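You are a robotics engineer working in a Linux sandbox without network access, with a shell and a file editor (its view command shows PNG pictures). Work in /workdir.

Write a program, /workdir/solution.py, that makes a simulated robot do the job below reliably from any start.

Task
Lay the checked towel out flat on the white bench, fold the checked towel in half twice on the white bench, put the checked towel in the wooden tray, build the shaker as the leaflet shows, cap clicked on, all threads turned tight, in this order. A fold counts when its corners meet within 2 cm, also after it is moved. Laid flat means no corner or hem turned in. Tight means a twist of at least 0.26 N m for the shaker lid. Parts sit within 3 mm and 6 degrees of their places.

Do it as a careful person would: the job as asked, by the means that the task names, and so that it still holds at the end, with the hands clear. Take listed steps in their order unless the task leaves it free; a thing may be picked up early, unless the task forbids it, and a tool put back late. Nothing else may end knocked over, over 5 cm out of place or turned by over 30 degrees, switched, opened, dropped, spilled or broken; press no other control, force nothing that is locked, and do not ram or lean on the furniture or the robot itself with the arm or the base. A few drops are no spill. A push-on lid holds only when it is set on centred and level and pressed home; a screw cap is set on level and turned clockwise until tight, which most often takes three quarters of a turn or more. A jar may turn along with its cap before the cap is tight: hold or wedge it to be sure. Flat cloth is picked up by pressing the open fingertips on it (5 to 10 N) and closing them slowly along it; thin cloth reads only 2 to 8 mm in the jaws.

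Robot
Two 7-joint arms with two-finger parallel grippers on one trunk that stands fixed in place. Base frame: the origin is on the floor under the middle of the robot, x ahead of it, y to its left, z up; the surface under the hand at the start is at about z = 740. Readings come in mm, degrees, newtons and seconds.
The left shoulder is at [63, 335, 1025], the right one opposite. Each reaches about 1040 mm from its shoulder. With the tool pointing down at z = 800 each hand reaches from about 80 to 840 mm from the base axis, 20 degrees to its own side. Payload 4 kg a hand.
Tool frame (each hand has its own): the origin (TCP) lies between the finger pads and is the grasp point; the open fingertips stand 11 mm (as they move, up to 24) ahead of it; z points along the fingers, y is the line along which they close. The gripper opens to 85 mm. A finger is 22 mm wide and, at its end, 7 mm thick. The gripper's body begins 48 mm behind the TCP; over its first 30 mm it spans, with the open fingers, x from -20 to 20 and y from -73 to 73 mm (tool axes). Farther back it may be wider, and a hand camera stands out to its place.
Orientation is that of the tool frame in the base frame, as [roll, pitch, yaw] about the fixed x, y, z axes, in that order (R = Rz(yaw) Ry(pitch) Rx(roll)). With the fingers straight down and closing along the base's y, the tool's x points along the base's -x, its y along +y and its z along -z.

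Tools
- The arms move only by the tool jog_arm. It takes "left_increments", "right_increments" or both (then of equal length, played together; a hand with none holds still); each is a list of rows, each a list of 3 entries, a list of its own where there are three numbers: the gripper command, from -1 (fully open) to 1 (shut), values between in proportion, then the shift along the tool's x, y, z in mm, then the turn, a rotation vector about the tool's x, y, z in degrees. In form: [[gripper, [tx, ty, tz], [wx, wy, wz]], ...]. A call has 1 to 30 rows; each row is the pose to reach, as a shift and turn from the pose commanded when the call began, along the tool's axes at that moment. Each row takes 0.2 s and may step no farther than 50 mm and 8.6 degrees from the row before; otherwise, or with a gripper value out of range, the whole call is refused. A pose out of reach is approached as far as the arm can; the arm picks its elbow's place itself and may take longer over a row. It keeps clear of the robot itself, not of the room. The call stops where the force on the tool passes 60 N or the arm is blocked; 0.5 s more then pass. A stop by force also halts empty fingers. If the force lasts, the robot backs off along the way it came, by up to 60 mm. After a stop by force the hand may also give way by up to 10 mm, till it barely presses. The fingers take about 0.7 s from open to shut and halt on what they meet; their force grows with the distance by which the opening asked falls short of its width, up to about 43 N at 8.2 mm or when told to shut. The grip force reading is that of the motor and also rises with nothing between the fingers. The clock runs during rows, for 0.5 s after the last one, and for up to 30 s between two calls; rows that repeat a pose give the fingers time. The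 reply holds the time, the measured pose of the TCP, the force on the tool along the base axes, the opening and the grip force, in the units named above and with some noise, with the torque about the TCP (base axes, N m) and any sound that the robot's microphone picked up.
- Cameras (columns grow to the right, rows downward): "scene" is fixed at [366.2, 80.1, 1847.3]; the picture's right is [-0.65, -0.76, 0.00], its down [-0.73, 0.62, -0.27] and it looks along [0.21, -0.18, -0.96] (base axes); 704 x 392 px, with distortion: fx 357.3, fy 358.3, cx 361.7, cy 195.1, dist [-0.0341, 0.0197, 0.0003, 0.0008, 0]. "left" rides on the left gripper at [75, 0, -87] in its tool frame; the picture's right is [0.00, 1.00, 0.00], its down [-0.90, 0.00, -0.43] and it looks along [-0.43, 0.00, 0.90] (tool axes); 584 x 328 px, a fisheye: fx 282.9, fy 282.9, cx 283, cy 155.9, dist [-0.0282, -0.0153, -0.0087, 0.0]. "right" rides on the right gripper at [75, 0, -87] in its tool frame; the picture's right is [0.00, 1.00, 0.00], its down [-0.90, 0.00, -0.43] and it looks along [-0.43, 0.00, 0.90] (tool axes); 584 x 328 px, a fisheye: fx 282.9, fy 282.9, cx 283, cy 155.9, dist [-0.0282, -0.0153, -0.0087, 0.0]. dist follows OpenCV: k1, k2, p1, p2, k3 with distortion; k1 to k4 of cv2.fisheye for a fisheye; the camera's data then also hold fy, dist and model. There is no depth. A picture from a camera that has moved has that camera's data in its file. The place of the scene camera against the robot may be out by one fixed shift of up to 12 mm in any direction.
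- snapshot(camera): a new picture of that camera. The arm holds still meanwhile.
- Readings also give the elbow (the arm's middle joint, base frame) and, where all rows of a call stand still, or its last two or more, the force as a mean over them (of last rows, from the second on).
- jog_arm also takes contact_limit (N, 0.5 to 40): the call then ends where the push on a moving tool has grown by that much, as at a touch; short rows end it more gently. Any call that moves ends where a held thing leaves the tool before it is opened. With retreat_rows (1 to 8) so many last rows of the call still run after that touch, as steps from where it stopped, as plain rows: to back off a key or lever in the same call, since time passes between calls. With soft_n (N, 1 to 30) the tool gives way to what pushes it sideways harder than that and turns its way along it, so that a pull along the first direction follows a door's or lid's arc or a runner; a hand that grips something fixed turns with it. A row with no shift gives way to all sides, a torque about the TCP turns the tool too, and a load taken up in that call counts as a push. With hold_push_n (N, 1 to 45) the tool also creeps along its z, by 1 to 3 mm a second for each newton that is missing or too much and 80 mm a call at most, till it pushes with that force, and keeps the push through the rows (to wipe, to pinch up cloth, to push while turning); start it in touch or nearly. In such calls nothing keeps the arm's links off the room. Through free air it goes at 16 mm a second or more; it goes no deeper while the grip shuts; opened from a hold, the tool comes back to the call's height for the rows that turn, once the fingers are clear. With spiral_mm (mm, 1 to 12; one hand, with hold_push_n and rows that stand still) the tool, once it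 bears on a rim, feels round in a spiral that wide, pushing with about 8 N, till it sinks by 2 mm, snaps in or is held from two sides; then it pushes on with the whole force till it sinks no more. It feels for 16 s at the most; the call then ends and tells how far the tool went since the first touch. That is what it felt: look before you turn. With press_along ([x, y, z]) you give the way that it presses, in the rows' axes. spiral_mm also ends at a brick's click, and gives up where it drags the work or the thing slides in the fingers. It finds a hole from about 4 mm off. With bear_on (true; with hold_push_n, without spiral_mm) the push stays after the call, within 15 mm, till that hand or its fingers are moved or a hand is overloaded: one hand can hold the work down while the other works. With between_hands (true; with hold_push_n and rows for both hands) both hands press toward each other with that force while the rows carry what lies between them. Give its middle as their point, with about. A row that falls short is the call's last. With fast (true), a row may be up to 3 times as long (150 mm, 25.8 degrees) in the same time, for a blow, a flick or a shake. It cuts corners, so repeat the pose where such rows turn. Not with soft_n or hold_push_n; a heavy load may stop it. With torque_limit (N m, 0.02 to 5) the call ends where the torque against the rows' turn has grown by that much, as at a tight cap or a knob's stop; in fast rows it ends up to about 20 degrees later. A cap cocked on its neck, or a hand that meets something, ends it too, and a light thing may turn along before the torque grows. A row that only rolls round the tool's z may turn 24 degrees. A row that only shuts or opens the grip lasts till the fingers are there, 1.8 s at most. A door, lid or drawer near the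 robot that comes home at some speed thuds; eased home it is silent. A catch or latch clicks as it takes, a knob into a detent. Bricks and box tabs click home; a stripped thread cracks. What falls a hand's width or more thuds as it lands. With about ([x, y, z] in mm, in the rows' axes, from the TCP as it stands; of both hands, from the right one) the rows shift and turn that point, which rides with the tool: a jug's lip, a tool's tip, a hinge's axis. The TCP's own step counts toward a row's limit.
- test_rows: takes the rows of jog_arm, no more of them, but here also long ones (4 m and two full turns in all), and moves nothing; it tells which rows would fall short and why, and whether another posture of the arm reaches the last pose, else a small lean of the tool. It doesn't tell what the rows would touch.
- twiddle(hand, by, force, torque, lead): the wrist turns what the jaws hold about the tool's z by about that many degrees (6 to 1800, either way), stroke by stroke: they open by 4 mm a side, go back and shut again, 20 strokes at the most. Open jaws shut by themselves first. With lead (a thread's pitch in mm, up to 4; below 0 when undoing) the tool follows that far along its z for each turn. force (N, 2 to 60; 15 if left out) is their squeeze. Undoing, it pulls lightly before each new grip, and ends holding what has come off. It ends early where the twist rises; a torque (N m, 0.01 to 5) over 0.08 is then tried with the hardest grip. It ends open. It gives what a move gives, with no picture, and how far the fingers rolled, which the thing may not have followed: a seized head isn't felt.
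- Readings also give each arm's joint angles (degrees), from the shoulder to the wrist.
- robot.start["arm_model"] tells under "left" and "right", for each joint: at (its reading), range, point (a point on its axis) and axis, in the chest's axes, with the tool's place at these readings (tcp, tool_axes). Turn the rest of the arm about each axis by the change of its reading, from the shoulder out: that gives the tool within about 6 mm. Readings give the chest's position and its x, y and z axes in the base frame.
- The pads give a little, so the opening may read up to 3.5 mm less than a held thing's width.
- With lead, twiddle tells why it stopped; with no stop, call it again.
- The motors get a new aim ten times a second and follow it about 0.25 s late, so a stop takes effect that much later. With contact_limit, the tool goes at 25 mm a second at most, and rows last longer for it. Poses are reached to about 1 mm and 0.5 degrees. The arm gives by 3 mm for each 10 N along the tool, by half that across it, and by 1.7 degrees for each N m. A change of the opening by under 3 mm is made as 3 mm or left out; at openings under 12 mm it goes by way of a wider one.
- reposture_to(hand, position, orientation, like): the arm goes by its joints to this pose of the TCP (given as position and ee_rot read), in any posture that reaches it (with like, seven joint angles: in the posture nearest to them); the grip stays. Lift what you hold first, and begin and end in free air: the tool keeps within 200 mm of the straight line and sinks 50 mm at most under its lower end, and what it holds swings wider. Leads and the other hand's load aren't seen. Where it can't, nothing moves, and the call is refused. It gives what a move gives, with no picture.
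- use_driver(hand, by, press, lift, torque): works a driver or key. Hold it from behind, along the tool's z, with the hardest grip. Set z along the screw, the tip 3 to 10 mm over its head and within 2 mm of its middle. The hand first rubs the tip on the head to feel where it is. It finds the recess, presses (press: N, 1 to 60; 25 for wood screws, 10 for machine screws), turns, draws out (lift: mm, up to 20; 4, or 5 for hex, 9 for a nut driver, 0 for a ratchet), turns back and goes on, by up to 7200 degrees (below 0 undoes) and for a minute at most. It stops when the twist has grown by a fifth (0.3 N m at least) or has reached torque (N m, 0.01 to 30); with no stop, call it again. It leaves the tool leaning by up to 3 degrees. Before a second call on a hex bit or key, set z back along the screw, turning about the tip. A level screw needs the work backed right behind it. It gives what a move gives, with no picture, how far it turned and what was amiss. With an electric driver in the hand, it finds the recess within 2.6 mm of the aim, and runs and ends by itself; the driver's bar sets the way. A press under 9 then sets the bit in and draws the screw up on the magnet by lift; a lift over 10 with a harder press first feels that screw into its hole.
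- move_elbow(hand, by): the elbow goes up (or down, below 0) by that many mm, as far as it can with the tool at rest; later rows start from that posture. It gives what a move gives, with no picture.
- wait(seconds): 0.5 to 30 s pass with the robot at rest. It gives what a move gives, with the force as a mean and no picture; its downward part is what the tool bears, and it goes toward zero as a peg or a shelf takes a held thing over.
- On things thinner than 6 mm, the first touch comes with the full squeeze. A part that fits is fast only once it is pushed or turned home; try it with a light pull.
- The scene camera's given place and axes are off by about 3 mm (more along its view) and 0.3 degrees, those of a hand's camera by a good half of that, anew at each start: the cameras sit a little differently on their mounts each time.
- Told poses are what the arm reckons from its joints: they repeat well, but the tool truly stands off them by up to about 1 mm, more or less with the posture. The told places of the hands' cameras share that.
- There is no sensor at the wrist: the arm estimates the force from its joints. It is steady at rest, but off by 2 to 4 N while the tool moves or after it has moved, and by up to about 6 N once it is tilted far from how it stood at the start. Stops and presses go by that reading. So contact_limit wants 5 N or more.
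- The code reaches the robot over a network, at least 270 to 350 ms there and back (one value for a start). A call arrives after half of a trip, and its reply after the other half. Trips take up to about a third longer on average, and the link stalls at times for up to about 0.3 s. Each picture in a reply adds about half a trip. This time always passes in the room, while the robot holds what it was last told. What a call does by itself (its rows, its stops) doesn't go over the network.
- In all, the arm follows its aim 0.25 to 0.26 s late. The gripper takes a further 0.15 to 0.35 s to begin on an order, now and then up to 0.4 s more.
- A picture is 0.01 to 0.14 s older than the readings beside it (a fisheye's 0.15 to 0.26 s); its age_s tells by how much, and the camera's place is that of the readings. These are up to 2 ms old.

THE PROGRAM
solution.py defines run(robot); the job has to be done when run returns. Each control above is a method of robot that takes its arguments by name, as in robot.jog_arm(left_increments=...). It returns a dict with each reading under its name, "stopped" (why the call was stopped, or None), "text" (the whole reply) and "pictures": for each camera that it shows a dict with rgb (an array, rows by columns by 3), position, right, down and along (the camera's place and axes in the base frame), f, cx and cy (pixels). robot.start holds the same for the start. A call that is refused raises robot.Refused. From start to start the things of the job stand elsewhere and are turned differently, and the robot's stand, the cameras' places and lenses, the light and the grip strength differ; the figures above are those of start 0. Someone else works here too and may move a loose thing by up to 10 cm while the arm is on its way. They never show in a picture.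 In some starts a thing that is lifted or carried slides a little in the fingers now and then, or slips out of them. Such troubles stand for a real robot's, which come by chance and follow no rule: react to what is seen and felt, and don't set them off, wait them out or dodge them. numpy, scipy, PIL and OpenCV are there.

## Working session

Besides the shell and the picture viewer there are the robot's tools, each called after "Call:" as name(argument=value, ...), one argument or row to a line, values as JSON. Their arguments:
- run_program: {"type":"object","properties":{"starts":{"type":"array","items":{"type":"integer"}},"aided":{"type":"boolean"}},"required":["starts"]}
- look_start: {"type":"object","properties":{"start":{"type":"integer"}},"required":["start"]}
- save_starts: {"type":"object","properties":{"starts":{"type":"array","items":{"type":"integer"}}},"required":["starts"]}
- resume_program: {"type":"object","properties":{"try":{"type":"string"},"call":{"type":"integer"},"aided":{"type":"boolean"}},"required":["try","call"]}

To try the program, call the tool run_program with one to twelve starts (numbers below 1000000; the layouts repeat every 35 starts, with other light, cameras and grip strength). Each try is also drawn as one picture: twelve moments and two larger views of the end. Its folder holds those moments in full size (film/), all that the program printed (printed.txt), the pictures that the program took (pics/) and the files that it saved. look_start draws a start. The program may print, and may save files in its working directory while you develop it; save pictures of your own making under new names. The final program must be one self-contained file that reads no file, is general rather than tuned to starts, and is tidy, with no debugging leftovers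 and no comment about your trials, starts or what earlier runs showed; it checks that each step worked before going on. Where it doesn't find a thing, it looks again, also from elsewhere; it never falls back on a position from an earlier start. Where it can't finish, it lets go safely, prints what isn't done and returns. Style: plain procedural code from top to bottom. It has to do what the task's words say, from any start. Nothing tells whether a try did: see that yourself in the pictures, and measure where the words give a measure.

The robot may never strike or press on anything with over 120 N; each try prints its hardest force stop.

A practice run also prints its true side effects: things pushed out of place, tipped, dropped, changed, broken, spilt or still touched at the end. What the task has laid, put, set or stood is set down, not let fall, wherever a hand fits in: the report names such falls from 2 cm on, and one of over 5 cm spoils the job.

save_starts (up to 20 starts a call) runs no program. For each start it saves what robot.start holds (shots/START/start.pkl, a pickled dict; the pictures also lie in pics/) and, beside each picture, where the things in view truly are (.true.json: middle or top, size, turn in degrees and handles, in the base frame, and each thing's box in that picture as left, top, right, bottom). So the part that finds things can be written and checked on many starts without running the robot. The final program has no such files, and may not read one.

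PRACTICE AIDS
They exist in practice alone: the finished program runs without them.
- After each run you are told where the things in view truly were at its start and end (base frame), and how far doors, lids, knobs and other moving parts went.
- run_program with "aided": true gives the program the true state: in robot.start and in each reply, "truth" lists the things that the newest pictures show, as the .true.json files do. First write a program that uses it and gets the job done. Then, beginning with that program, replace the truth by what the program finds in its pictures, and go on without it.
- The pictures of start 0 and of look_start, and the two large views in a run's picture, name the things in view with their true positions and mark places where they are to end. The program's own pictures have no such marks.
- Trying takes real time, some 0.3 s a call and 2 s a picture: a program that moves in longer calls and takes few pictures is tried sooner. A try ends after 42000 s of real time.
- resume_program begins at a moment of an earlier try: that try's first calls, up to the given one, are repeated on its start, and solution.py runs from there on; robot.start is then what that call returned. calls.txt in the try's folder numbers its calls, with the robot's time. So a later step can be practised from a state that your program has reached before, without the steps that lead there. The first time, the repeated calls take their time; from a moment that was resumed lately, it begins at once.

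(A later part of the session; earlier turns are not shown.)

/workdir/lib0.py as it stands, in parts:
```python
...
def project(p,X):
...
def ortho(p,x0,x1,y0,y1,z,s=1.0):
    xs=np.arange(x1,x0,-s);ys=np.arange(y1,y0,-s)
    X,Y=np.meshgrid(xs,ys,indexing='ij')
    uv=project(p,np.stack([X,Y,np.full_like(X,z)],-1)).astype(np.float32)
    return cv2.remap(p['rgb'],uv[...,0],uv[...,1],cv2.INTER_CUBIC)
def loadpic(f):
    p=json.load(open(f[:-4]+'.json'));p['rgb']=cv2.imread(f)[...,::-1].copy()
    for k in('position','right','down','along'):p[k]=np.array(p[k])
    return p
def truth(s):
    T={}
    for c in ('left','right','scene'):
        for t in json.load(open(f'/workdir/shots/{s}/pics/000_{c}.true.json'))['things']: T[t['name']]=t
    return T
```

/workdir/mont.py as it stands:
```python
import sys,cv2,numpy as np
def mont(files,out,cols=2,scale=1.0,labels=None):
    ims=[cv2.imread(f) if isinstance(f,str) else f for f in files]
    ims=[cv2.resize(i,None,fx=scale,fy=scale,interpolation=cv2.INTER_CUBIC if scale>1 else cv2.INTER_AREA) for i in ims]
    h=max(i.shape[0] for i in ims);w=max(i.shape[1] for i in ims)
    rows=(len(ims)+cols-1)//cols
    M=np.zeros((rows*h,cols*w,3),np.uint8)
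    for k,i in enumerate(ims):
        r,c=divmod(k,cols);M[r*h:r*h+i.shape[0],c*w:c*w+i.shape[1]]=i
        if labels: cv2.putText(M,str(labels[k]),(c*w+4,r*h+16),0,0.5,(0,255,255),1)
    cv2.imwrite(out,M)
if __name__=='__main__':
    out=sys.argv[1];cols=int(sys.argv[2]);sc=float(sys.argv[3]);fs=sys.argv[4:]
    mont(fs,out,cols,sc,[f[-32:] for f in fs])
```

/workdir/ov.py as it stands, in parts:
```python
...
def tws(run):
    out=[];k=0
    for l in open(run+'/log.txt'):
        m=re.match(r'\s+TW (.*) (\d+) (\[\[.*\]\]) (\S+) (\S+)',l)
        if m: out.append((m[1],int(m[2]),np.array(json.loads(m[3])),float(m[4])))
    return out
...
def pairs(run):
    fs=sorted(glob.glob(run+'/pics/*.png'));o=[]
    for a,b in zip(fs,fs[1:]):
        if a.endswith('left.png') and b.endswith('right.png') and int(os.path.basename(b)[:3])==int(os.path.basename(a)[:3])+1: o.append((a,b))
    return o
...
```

```bash
cd /workdir; for s in 0 1 9 24 12; do echo; echo == $s; grep -E "GG|>>" runs/019_start$s/log.txt | sed 's/   GG //; s/[][]//g; s/, /,/g' | tr '\n' ';' | sed 's/open/\nopen/g; s/pushed/\npushed/g'; done
```

```text
== 0

open 13 t 1.7 (13.2,0.0),(13.2,0.0);shut t 1.6 (0.0,31.2),(0.0,31.7);again t 1.1 (0.0,31.2),(0.0,31.6);
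open 13 t 1.6 (12.8,0.1),(12.8,0.1);shut t 1.4 (0.0,34.6),(0.0,34.4);again t 1.1 (0.0,34.4),(0.0,34.2);
open 13 t 1.8 (12.8,0.1),(12.8,0.0);shut t 1.9 (0.0,35.0),(0.0,34.2);again t 1.0 (0.0,34.6),(0.0,34.8);
open 13 t 1.6 (12.8,0.0),(12.8,0.1);shut t 1.5 (0.0,34.5),(0.0,34.6);again t 1.0 (0.0,34.3),(0.0,34.7);
open 20 t 1.8 (19.9,0.2),(19.9,0.1);shut t 1.5 (0.0,34.4),(0.0,34.7);again t 1.0 (0.0,34.8),(0.0,34.2);
open 20 t 1.9 (19.9,0.0),(19.9,0.0);shut t 1.4 (0.0,34.3),(0.0,34.6);again t 1.0 (0.0,34.0),(0.0,34.5);
open 20 t 1.7 (19.9,0.1),(19.9,0.1);shut t 1.6 (0.0,34.6),(0.0,34.3);again t 1.1 (0.0,34.5),(0.0,34.6);
open 20 t 1.6 (19.9,0.0),(19.9,0.0);shut t 1.4 (0.0,34.5),(0.0,35.1);again t 1.1 (0.0,34.4),(0.0,34.1);
open 30 t 1.6 (30.0,0.1),(30.0,0.1);shut t 1.6 (0.0,34.9),(0.0,34.7);again t 1.1 (0.0,34.7),(0.0,34.5);
open 30 t 1.8 (30.0,0.1),(30.0,0.1);shut t 1.6 (0.0,34.6),(0.0,34.5);again t 1.1 (0.0,35.0),(0.0,35.0);
open 30 t 1.8 (30.0,0.1),(30.0,0.1);shut t 1.6 (0.0,34.3),(0.0,35.0);again t 1.1 (0.0,34.1),(0.0,34.7);
open 85 t 2.2 (84.8,0.1),(85.3,0.1);shut t 2.1 (0.0,34.2),(0.0,34.6);again t 1.0 (0.0,34.7),(0.0,34.4);
open 85 t 2.2 (85.3,0.1),(84.8,0.1);shut t 2.3 (0.0,35.1),(0.0,34.5);again t 1.0 (0.0,34.5),(0.0,34.4);
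open 8 t 1.6 (8.0,0.1),(8.0,0.0);shut t 1.5 (0.0,34.3),(0.0,34.8);again t 1.0 (0.0,34.3),(0.0,34.6);
open 8 t 1.7 (8.0,0.1),(8.0,0.1);shut t 1.2 (0.0,35.2),(0.0,34.2);again t 1.0 (0.0,34.1),(0.0,34.5);
open 8 t 1.7 (8.0,0.1),(8.0,0.1);shut t 1.4 (0.0,34.9),(0.0,34.1);again t 1.1 (0.0,34.7),(0.0,34.6);
== 1

pushed t 16.2 (13.3,1.6),(12.9,0.4);shut t 5.8 (2.8,5.7),(2.8,6.4);again t 1.0 (2.8,6.3),(2.8,6.3);up 3 t 1.3 (2.8,5.6),(2.8,5.9);to 5 t 1.6 (5.2,0.1),(5.6,0.1);shut t 1.5 (2.1,40.4),(2.4,39.2);
pushed t 17.4 (13.3,2.3),(12.9,1.2);shut t 5.9 (2.8,4.7),(2.4,39.3);again t 1.1 (2.8,4.7),(2.4,40.1);up 3 t 1.2 (2.8,3.7),(2.4,39.9);to 5 t 1.6 (5.6,0.1),(4.9,0.0);shut t 1.5 (2.1,40.2),(2.4,40.0);
pushed t 13.4 (12.9,1.9),(12.9,0.7);shut t 5.9 (2.4,39.8),(2.8,13.9);again t 1.1 (2.4,40.1),(2.8,13.7);up 3 t 1.3 (2.4,39.9),(2.8,14.1);to 5 t 1.7 (5.2,0.5),(5.6,0.0);shut t 1.5 (2.4,40.2),(2.4,39.5);
pushed t 9.9 (12.9,1.0),(12.9,1.0);shut t 5.9 (4.5,9.2),(2.4,39.9);again t 1.0 (4.5,8.9),(2.4,39.8);up 3 t 1.3 (3.5,6.9),(2.4,39.7);to 5 t 1.6 (5.6,1.1),(5.2,0.2);shut t 1.6 (2.4,39.9),(2.4,40.2);
pushed t 12.5 (12.9,1.3),(12.9,0.7);shut t 1.9 (2.1,40.4),(2.4,39.5);again t 1.1 (2.1,40.0),(2.4,39.7);up 3 t 1.3 (2.1,40.4),(2.4,39.7);to 5 t 1.6 (4.9,0.8),(4.9,0.0);shut t 1.5 (2.1,40.0),(2.4,39.1);
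== 9
    >> right hand out of reach,approached as far as the arm can: row 1;
pushed t 18.9 (21.4,1.6),(21.8,1.6);shut t 5.8 (3.1,4.8),(2.3,41.9);again t 1.0 (3.1,4.7),(2.3,41.6);up 3 t 1.2 (2.7,3.7),(2.3,41.7);to 5 t 2.0 (5.1,0.1),(4.7,0.3);shut t 1.3 (1.6,41.5),(2.3,42.4);
pushed t 9.8 (20.7,0.9),(21.1,0.1);shut t 5.8 (2.7,11.7),(2.7,9.1);again t 1.1 (2.7,11.4),(2.7,8.8);up 3 t 1.2 (2.7,11.4),(2.7,9.2);to 5 t 1.5 (5.1,0.0),(5.5,0.0);shut t 1.5 (2.3,42.0),(2.3,42.0);
pushed t 11.4 (21.8,1.2),(20.7,1.4);shut t 5.9 (2.3,42.1),(2.7,14.9);again t 1.0 (2.3,41.6),(2.7,14.5);up 3 t 1.2 (2.3,41.4),(2.7,14.7);to 5 t 1.5 (4.7,0.2),(5.1,0.0);shut t 1.4 (2.3,41.3),(2.3,41.9);
pushed t 12.9 (21.1,1.5),(21.1,0.3);shut t 5.8 (2.7,8.8),(2.7,9.4);again t 1.0 (2.7,8.5),(2.7,9.6);up 3 t 1.2 (2.3,8.1),(2.7,9.8);to 5 t 1.5 (5.1,0.1),(5.5,0.0);shut t 1.4 (2.3,41.5),(2.3,42.0);
pushed t 10.7 (20.7,0.8),(21.4,1.1);shut t 5.8 (2.3,10.4),(2.7,5.1);again t 1.0 (2.3,10.4),(2.7,5.1);up 3 t 1.2 (2.3,10.0),(2.7,4.8);to 5 t 1.5 (4.7,0.1),(3.9,0.0);shut t 1.5 (2.0,42.2),(2.3,41.8);
== 24
    >> right hand out of reach,approached as far as the arm can: row 1;
pushed t 20.8 (2.0,34.4),(2.5,35.0);shut t 1.1 (2.0,34.6),(2.5,34.6);again t 1.1 (2.0,34.8),(2.5,34.7);up 3 t 1.4 (2.0,34.7),(2.5,34.9);to 5 t 1.7 (4.8,0.1),(4.8,0.1);shut t 1.5 (2.0,35.1),(2.5,34.8);
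pushed t 21.3 (2.8,4.1),(3.6,3.7);shut t 1.0 (2.8,3.8),(3.6,3.7);again t 1.1 (2.8,4.2),(3.6,4.1);up 3 t 1.9 (2.8,3.6),(2.5,34.6);to 5 t 2.2 (4.8,0.0),(5.3,0.8);shut t 1.9 (2.5,34.6),(2.5,34.6);
pushed t 18.1 (3.1,4.8),(2.5,35.1);shut t 1.1 (3.1,4.9),(2.5,34.7);again t 1.1 (3.1,3.8),(2.5,34.1);up 3 t 1.3 (2.8,3.5),(2.5,34.7);to 5 t 1.6 (5.9,0.2),(5.3,0.5);shut t 1.5 (2.5,35.0),(2.5,34.6);
pushed t 17.8 (2.5,34.8),(2.8,14.2);shut t 1.1 (2.5,35.1),(2.8,13.8);again t 1.1 (2.5,34.5),(2.8,14.3);up 3 t 1.5 (2.0,34.1),(2.8,13.9);to 5 t 1.6 (4.5,0.7),(5.3,0.0);shut t 1.5 (2.0,34.9),(2.5,34.7);
pushed t 17.6 (2.8,4.0),(3.1,3.2);shut t 1.1 (2.8,4.4),(3.1,4.0);again t 1.2 (2.8,4.2),(3.1,3.8);up 3 t 1.3 (2.8,4.5),(3.1,4.1);to 5 t 1.7 (5.3,0.1),(3.9,0.1);shut t 1.5 (2.0,34.7),(2.5,35.0);
== 12

pushed t 23.6 (1.9,38.6),(2.7,8.4);shut t 0.9 (1.9,38.9),(2.7,8.0);again t 1.0 (1.9,39.2),(2.7,9.1);up 3 t 2.0 (1.9,39.0),(2.7,8.9);to 5 t 1.9 (4.6,0.0),(5.7,0.0);shut t 1.5 (1.9,39.1),(2.3,39.0);
pushed t 16.6 (2.3,7.4),(2.7,5.4);shut t 0.9 (2.3,7.2),(3.0,5.5);again t 1.0 (2.3,7.5),(2.7,4.7);up 3 t 1.2 (2.3,7.6),(2.7,5.3);to 5 t 1.5 (5.3,0.1),(4.2,0.0);shut t 1.4 (2.3,39.1),(2.3,38.8);
pushed t 15.9 (3.0,4.0),(2.3,38.0);shut t 0.9 (3.0,4.5),(2.3,39.1);again t 1.0 (3.0,4.2),(2.3,39.2);up 3 t 1.2 (3.0,4.1),(2.3,39.2);to 5 t 1.5 (4.9,1.5),(5.3,0.6);shut t 1.4 (1.9,39.3),(2.3,39.4);
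pushed t 17.8 (2.7,4.4),(2.7,8.6);shut t 1.0 (2.7,4.4),(2.7,9.2);again t 1.0 (2.7,4.5),(2.7,9.5);up 3 t 1.2 (2.7,4.3),(2.7,8.7);to 5 t 1.9 (5.7,0.0),(5.7,0.4);shut t 1.5 (1.9,38.8),(2.3,38.9);
pushed t 18.0 (2.3,8.7),(2.7,9.4);shut t 1.0 (2.3,9.4),(2.7,8.8);again t 0.9 (2.3,9.4),(2.7,9.4);up 3 t 1.2 (2.3,9.3),(2.7,8.7);to 5 t 1.5 (5.3,0.1),(5.7,0.0);shut t 1.4 (1.9,39.0),(2.3,38.8);
```

```bash
cd /workdir
for r in runs/014_*; do echo == $r; grep -E "TW (f1 [0-9]|f2|flat shut|t |stowed)|NIP (flat|scoop)" $r/log.txt | sed 's/, /,/g'; done
```

```text
== runs/014_start0
   TW f1 48 [[315,65,722],[304,-241,721],[330,-283,741],[306,30,727]] 0.53 758.0
   NIP scoop [('right',3.1)]
   NIP flat 10.1
   TW flat shut 58 [[324,55,708],[307,-237,714],[328,-280,741],[313,16,715]] 0.47 769.0
   TW f2 hang 61 [[451,77,741],[485,-145,753],[346,-32,786],[303,22,851]] 0.26 954.0
   TW f2 66 [[478,65,741],[485,-152,749],[317,-115,739],[321,-105,734]] 0.38 780.0
   NIP flat 4.0
   TW flat shut 73 [[478,65,741],[473,-145,750],[320,-116,770],[334,-109,741]] 0.37 781.0
   TW t up 75 [[479,66,741],[456,-146,759],[459,-117,1031],[439,-105,991]] 0.24 1042.0
   TW t hang 77 [[538,67,763],[651,1,759],[685,285,1031],[663,285,991]] 0.25 1042.0
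   TW stowed 80 [[540,67,764],[663,7,756],[435,212,755],[452,241,747]] 0.34 802.0
== runs/014_start1
   TW f1 48 [[444,90,741],[403,-218,741],[403,-249,741],[398,66,741]] 0.52 771.0
   NIP scoop [('left',3.8),('right',2.1)]
   TW f2 pinched 54 [[443,87,741],[405,-214,741],[404,-243,741],[398,53,741]] 0.48 763.0
   TW f2 hang 57 [[532,110,741],[506,-169,741],[438,-100,750],[409,-10,805]] 0.28 922.0
   TW f2 62 [[561,96,741],[505,-170,741],[432,-109,741],[412,-74,741]] 0.42 781.0
   NIP scoop [('left',7.7)]
   TW t pinched 69 [[561,96,741],[529,-174,741],[481,-102,741],[439,-74,741]] 0.38 780.0
   TW t up 71 [[648,-26,805],[633,-154,944],[617,-101,968],[611,-58,898]] 0.15 1015.0
   TW t hang 73 [[746,339,823],[729,202,945],[720,254,978],[714,310,916]] 0.15 1021.0
   TW stowed 76 [[672,361,787],[543,240,747],[485,284,755],[550,295,761]] 0.25 813.0
== runs/014_start2
== runs/014_start20
   TW f1 48 [[213,20,729],[210,-295,729],[210,-301,733],[212,11,738]] 0.51 760.0
   NIP scoop [('right',2.4)]
   NIP flat 3.6
   TW flat shut 58 [[194,-5,717],[215,-280,704],[209,-283,708],[196,-16,723]] 0.44 769.0
   TW f2 hang 61 [[224,-44,766],[218,-71,825],[208,-88,831],[210,-31,820]] 0.22 945.0
   TW f2 66 [[225,-89,740],[223,-166,740],[203,-248,735],[203,-92,730]] 0.32 781.0
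   NIP flat 8.0
   TW flat shut 73 [[206,-96,695],[222,-179,757],[198,-252,716],[192,-116,721]] 0.29 790.0
   TW t up 75 [[329,-142,932],[352,-178,1012],[317,-211,922],[308,-126,980]] 0.14 1039.0
   TW t hang 77 [[307,252,932],[333,209,1011],[289,177,921],[294,266,980]] 0.14 1038.0
   TW stowed 80 [[534,225,799],[572,185,804],[459,98,763],[618,255,794]] 0.22 809.0
== runs/014_start24
   TW f1 49 [[302,18,741],[302,-296,741],[302,-303,742],[304,12,743]] 0.52 760.0
   NIP scoop [('left',2.5),('right',2.0)]
   TW f2 pinched 55 [[301,8,741],[303,-286,741],[301,-294,743],[302,2,743]] 0.45 761.0
   TW f2 hang 58 [[449,22,741],[450,-163,741],[310,-104,812],[306,-11,827]] 0.26 946.0
   TW f2 63 [[471,18,741],[431,-172,741],[311,-175,741],[334,-127,741]] 0.37 782.0
   NIP scoop [('left',4.8)]
   TW t pinched 70 [[472,20,741],[440,-174,742],[319,-164,741],[346,-105,741]] 0.33 784.0
   TW t up 72 [[474,27,741],[459,-188,741],[445,-113,769],[496,-118,938]] 0.19 1023.0
   TW t hang 74 [[592,163,747],[571,-18,741],[603,159,757],[629,171,948]] 0.22 1026.0
   TW stowed 77 [[592,163,747],[561,7,785],[599,158,749],[463,203,747]] 0.32 796.0
== runs/014_start27
   TW f1 47 [[396,131,741],[384,-185,741],[429,-205,741],[480,88,741]] 0.55 767.0
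   NIP scoop [('left',6.1),('right',2.6)]
   TW f2 pinched 53 [[389,107,741],[386,-173,741],[427,-200,741],[467,89,741]] 0.5 764.0
   TW f2 hang 56 [[430,86,800],[428,19,819],[685,-6,741],[530,113,758]] 0.28 944.0
   TW f2 61 [[421,-9,741],[462,-128,744],[689,-28,741],[563,94,754]] 0.35 795.0
   NIP scoop [('left',2.6)]
   TW t pinched 68 [[425,-5,744],[487,-126,741],[692,-24,741],[561,91,754]] 0.35 786.0
   TW t up 70 [[668,-63,796],[669,-69,835],[721,-222,741],[741,-38,757]] 0.14 1023.0
   TW t hang 72 [[729,332,802],[746,320,831],[833,173,741],[800,217,752]] 0.16 1023.0
   TW stowed 75 [[643,326,758],[643,304,747],[818,194,775],[794,249,754]] 0.3 803.0
== runs/014_start9
   TW f1 49 [[267,-25,729],[253,-338,718],[283,-370,741],[263,-56,736]] 0.53 758.0
   NIP scoop [('right',3.1)]
   NIP flat 5.5
   TW flat shut 59 [[263,-29,723],[257,-331,708],[277,-365,741],[252,-61,740]] 0.49 772.0
   TW f2 hang 62 [[256,-76,825],[254,-129,832],[277,-147,812],[260,-56,855]] 0.23 959.0
   TW f2 67 [[274,-170,723],[265,-224,734],[274,-249,741],[269,-145,746]] 0.28 786.0
   NIP flat 3.9
   TW flat shut 74 [[234,-151,709],[274,-229,777],[252,-256,736],[242,-179,742]] 0.27 806.0
   TW t up 76 [[346,-189,961],[408,-226,1028],[361,-223,905],[361,-189,999]] 0.13 1058.0
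   TW t hang 78 [[302,236,968],[359,198,1031],[298,191,900],[314,238,1006]] 0.12 1059.0
   TW stowed 81 [[541,273,757],[598,183,780],[472,170,783],[559,233,775]] 0.28 802.0
```

```bash
cd /workdir; python3 - <<'E'
import cv2,glob,numpy as np,os
from mont import mont
ims=[];lab=[]
for s in (0,27,5,16,1,24,12,20):
    fs=sorted(glob.glob(f'runs/018_start{s}/pics/*.png'))
    i=[k for k,f in enumerate(fs) if f.endswith('scene.png')][2]
    f=fs[i-3]
    im=cv2.imread(f)[110:250,205:365]
    im=cv2.resize(im,None,fx=3,fy=3,interpolation=cv2.INTER_CUBIC)
    im=np.clip(im*(200/np.percentile(im,98)),0,255).astype(np.uint8)
    ims.append(im);lab.append(f[-22:])
mont(ims,'/tmp/m.png',4,1.0,lab)
E
grep -h "TW flat" runs/018*/log.txt | python3 -c "
import sys,re,json,numpy as np
for l in sys.stdin:
    T=np.array(json.loads(re.search(r'\[\[.*\]\]',l)[0]));d=lambda i,j:round(np.linalg.norm(T[i]-T[j]));print(d(0,1),d(2,3),d(0,3),d(1,2),'diag',d(0,2),d(1,3))"
```

```text
302 314 438 439 diag 539 533
311 314 440 433 diag 539 535
299 315 443 443 diag 541 537
294 313 436 410 diag 531 510
309 308 313 453 diag 460 512
289 129 221 370 diag 103 497
313 314 443 447 diag 545 544
308 315 448 452 diag 547 548
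296 315 443 418 diag 545 510
293 315 442 446 diag 538 538
309 314 443 453 diag 542 549
311 314 435 435 diag 537 534
```

View /tmp/m.png

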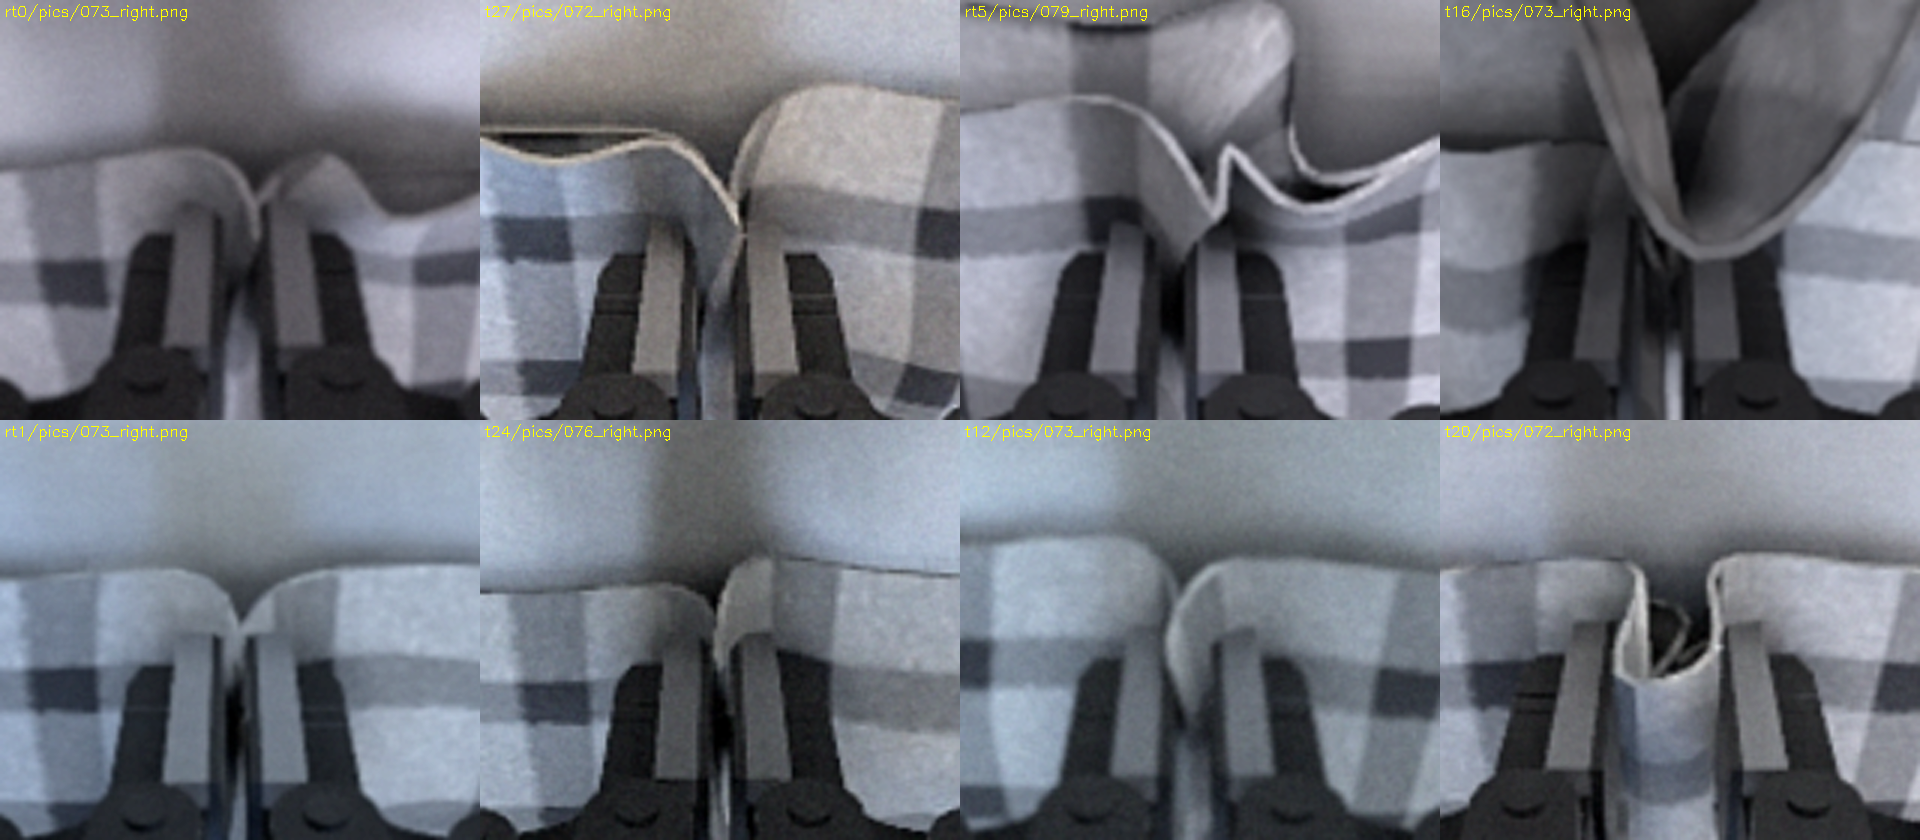

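```bash
cd /workdir; ls runs/018_start20/pics/*.png | tr '\n' ' '; python3 - <<'E'
import cv2,glob,numpy as np,os
from lib0 import *
from mont import mont
ims=[];lab=[]
fs=sorted(glob.glob('runs/018_start20/pics/*.png'))
sel=[f for f in fs if 'scene' not in f]
for f in [sel[2],sel[3],sel[7],sel[11],sel[15],'runs/018_start20/pics/000_scene.png']:
    p=loadpic(f);im=p['rgb'][...,::-1].copy()
    for (x,z,c) in ((140,740,(0,0,255)),(240,740,(0,255,0)),(-20,740,(255,0,0))):
        for q in project(p,np.array([[x,y,z] for y in range(-400,401,25)])):
            if abs(q).max()<2000: cv2.circle(im,tuple(int(v) for v in q),1,c,-1)
    ims.append(im);lab.append(f[-13:]+str(np.round(p['position'])))
mont(ims,'/tmp/m.png',3,1.0,lab)
E
```

```text
runs/018_start20/pics/000_left.png runs/018_start20/pics/000_right.png runs/018_start20/pics/000_scene.png runs/018_start20/pics/005_left.png runs/018_start20/pics/006_right.png runs/018_start20/pics/020_left.png runs/018_start20/pics/021_right.png runs/018_start20/pics/040_left.png runs/018_start20/pics/041_right.png runs/018_start20/pics/049_left.png runs/018_start20/pics/050_scene.png runs/018_start20/pics/051_right.png runs/018_start20/pics/060_left.png runs/018_start20/pics/061_right.png runs/018_start20/pics/071_left.png runs/018_start20/pics/072_right.png runs/018_start20/pics/074_left.png runs/018_start20/pics/075_right.png runs/018_start20/pics/079_scene.png runs/018_start20/pics/086_left.png runs/018_start20/pics/087_right.png runs/018_start20/pics/088_scene.png runs/018_start20/pics/096_left.png runs/018_start20/pics/099_left.png runs/018_start20/pics/102_scene.png runs/018_start20/pics/105_left.png 
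```

View /tmp/m.png

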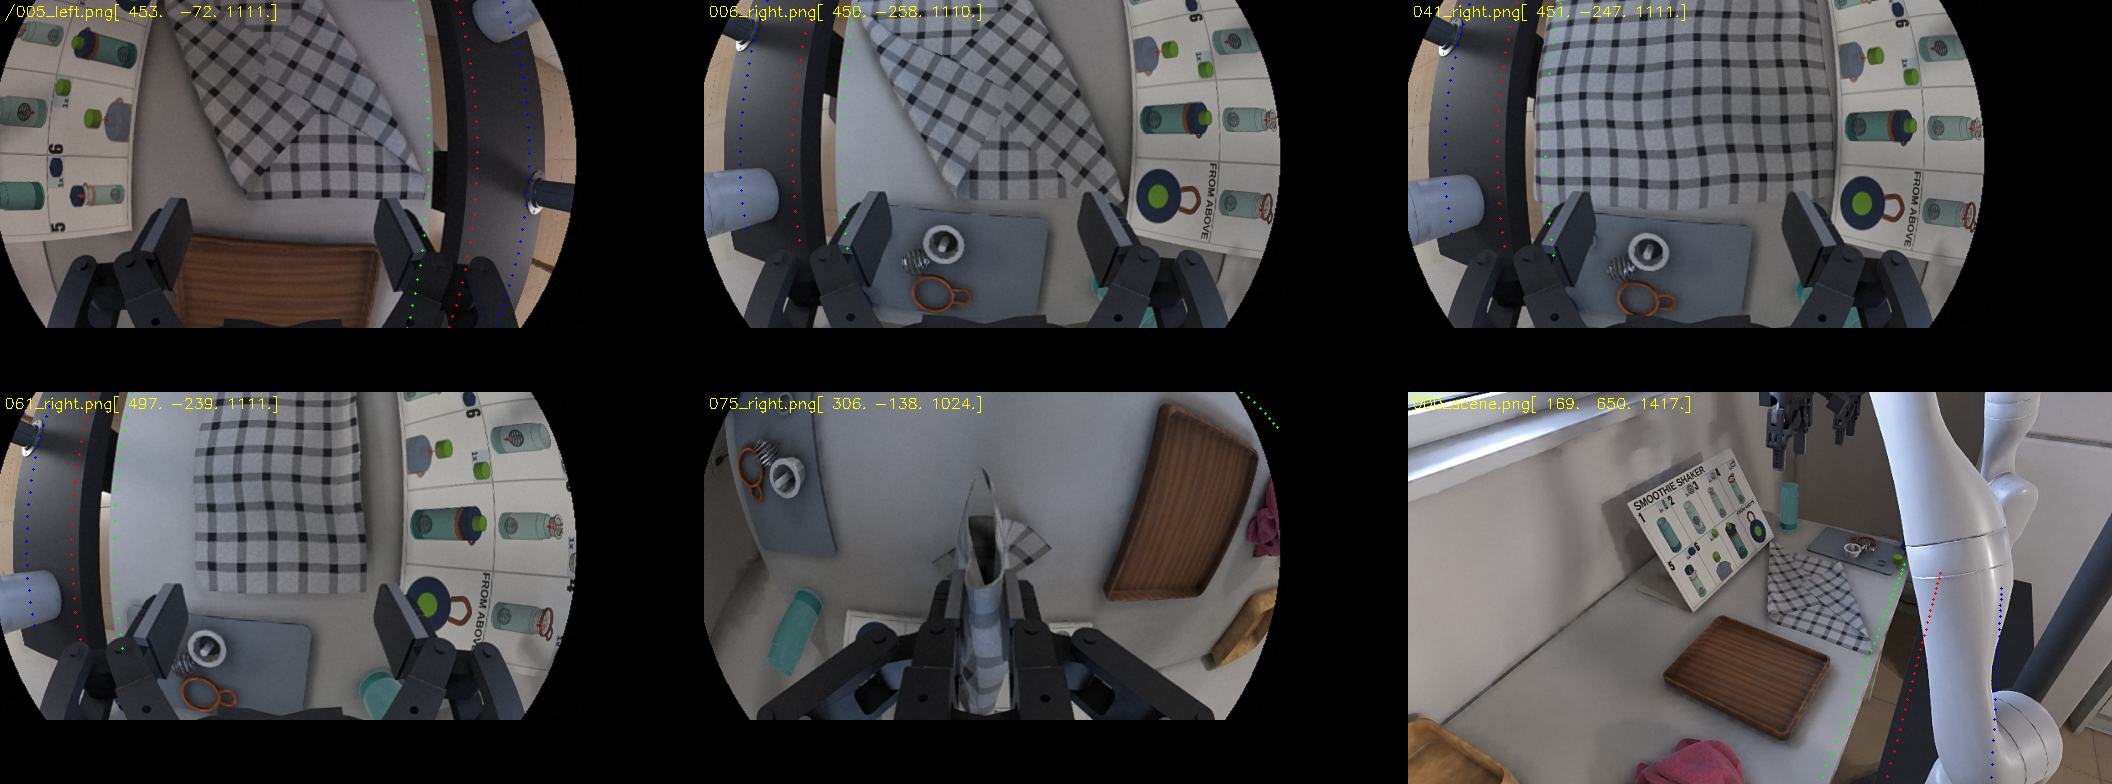

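```bash
cd /workdir; python3 - <<'E'
import cv2,glob,numpy as np,os
from lib0 import *
from ov import pairs
np.set_printoptions(linewidth=250)
for s in (20,9,0,1,16,27):
    T=truth(s);bx,by,_=T['white bench']['top']
    if s==20: print(T['white bench'])
    for a in pairs(f'runs/018_start{s}')[1]:
        p=loadpic(a)
        o=ortho(p,bx-380,bx-310,by-420,by-330,740,1.0).astype(float).mean(-1).mean(1)
        xs=np.arange(bx-310,bx-380,-1.0)-bx
        g=np.abs(np.gradient(o));k=g.argmax()
        print(s,bx,a[-12:],'edge',xs[k],o[::5].round())
E
```

```text
{'name': 'white bench', 'top': [580.0, 160.0, 740.0], 'size': [1360.0, 680.0], 'yaw': -90.0}
20 580.0 020_left.png edge -377.0 [ 99. 111. 120. 125. 127. 128. 129. 130.  77.  81.  82.  80.  81.  86.]
20 580.0 21_right.png edge -352.0 [115. 125. 135. 142. 145. 146. 147. 148. 150.  75.  82.  88.  93.  97.]
9 630.0 023_left.png edge -349.0 [145. 171. 191. 201. 205. 208. 211. 216.  91.  90.  90.  91.  91.  91.]
9 630.0 24_right.png edge -349.0 [176. 192. 206. 213. 218. 220. 223. 227. 106.  81.  86.  90.  95. 100.]
0 680.0 021_left.png edge -348.0 [119. 132. 146. 157. 161. 164. 166. 171.  77.  76.  77.  77.  77.  78.]
0 680.0 22_right.png edge -350.0 [145. 154. 168. 177. 182. 185. 187. 188. 110.  36.  39.  40.  41.  44.]
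1 730.0 021_left.png edge -346.0 [139. 146. 150. 151. 152. 152. 153. 139. 108. 110. 111. 111. 111. 113.]
1 730.0 22_right.png edge -349.0 [ 96. 103. 106. 107. 108. 108. 108. 109.  59.  26.  27.  29.  30.  31.]
16 680.0 021_left.png edge -347.0 [155. 175. 194. 203. 208. 210. 210. 211.  82.  82.  83.  83.  85.  87.]
16 680.0 22_right.png edge -351.0 [172. 182. 210. 220. 225. 226. 227. 227. 194.  49.  56.  57.  61.  65.]
27 730.0 021_left.png edge -349.0 [133. 148. 166. 179. 185. 188. 191. 194. 115. 100. 102. 102. 102. 103.]
27 730.0 22_right.png edge -350.0 [137. 149. 160. 168. 172. 174. 178. 181.  78.  27.  27.  29.  29.  31.]
```

```bash
cd /workdir
python3 - <<'E'
import cv2,glob,numpy as np,os
from lib0 import *
from ov import *
from mont import mont
ims=[];lab=[]
for s in (7,1,24,12,20,9,11,16):
    run=f'runs/018_start{s}'
    t=[t for t in tws(run) if t[0]=='f2'][0];g=[t for t in tws(run) if t[0]=='f1'][0][2].mean(0)
    fs=sorted(glob.glob(run+'/pics/*.png'))
    i=[k for k,f in enumerate(fs) if f.endswith('scene.png')][2]
    x1=g[0]+340;y1=g[1]+170;sc=0.9
    im=ortho(loadpic(fs[i+2]),g[0]-50,x1,g[1]-220,y1,750,sc)[...,::-1].copy()
    for n,p in zip('ABCD',t[2]):
        q=(int((y1-p[1])/sc),int((x1-p[0])/sc));cv2.circle(im,q,4,(0,0,255),1);cv2.putText(im,n,(q[0]+5,q[1]),0,0.5,(0,0,255),1)
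    ims.append(im);lab.append(run[-9:])
mont(ims,'/tmp/m.png',4,1.0,lab)
E
```

```text
(no output)
```

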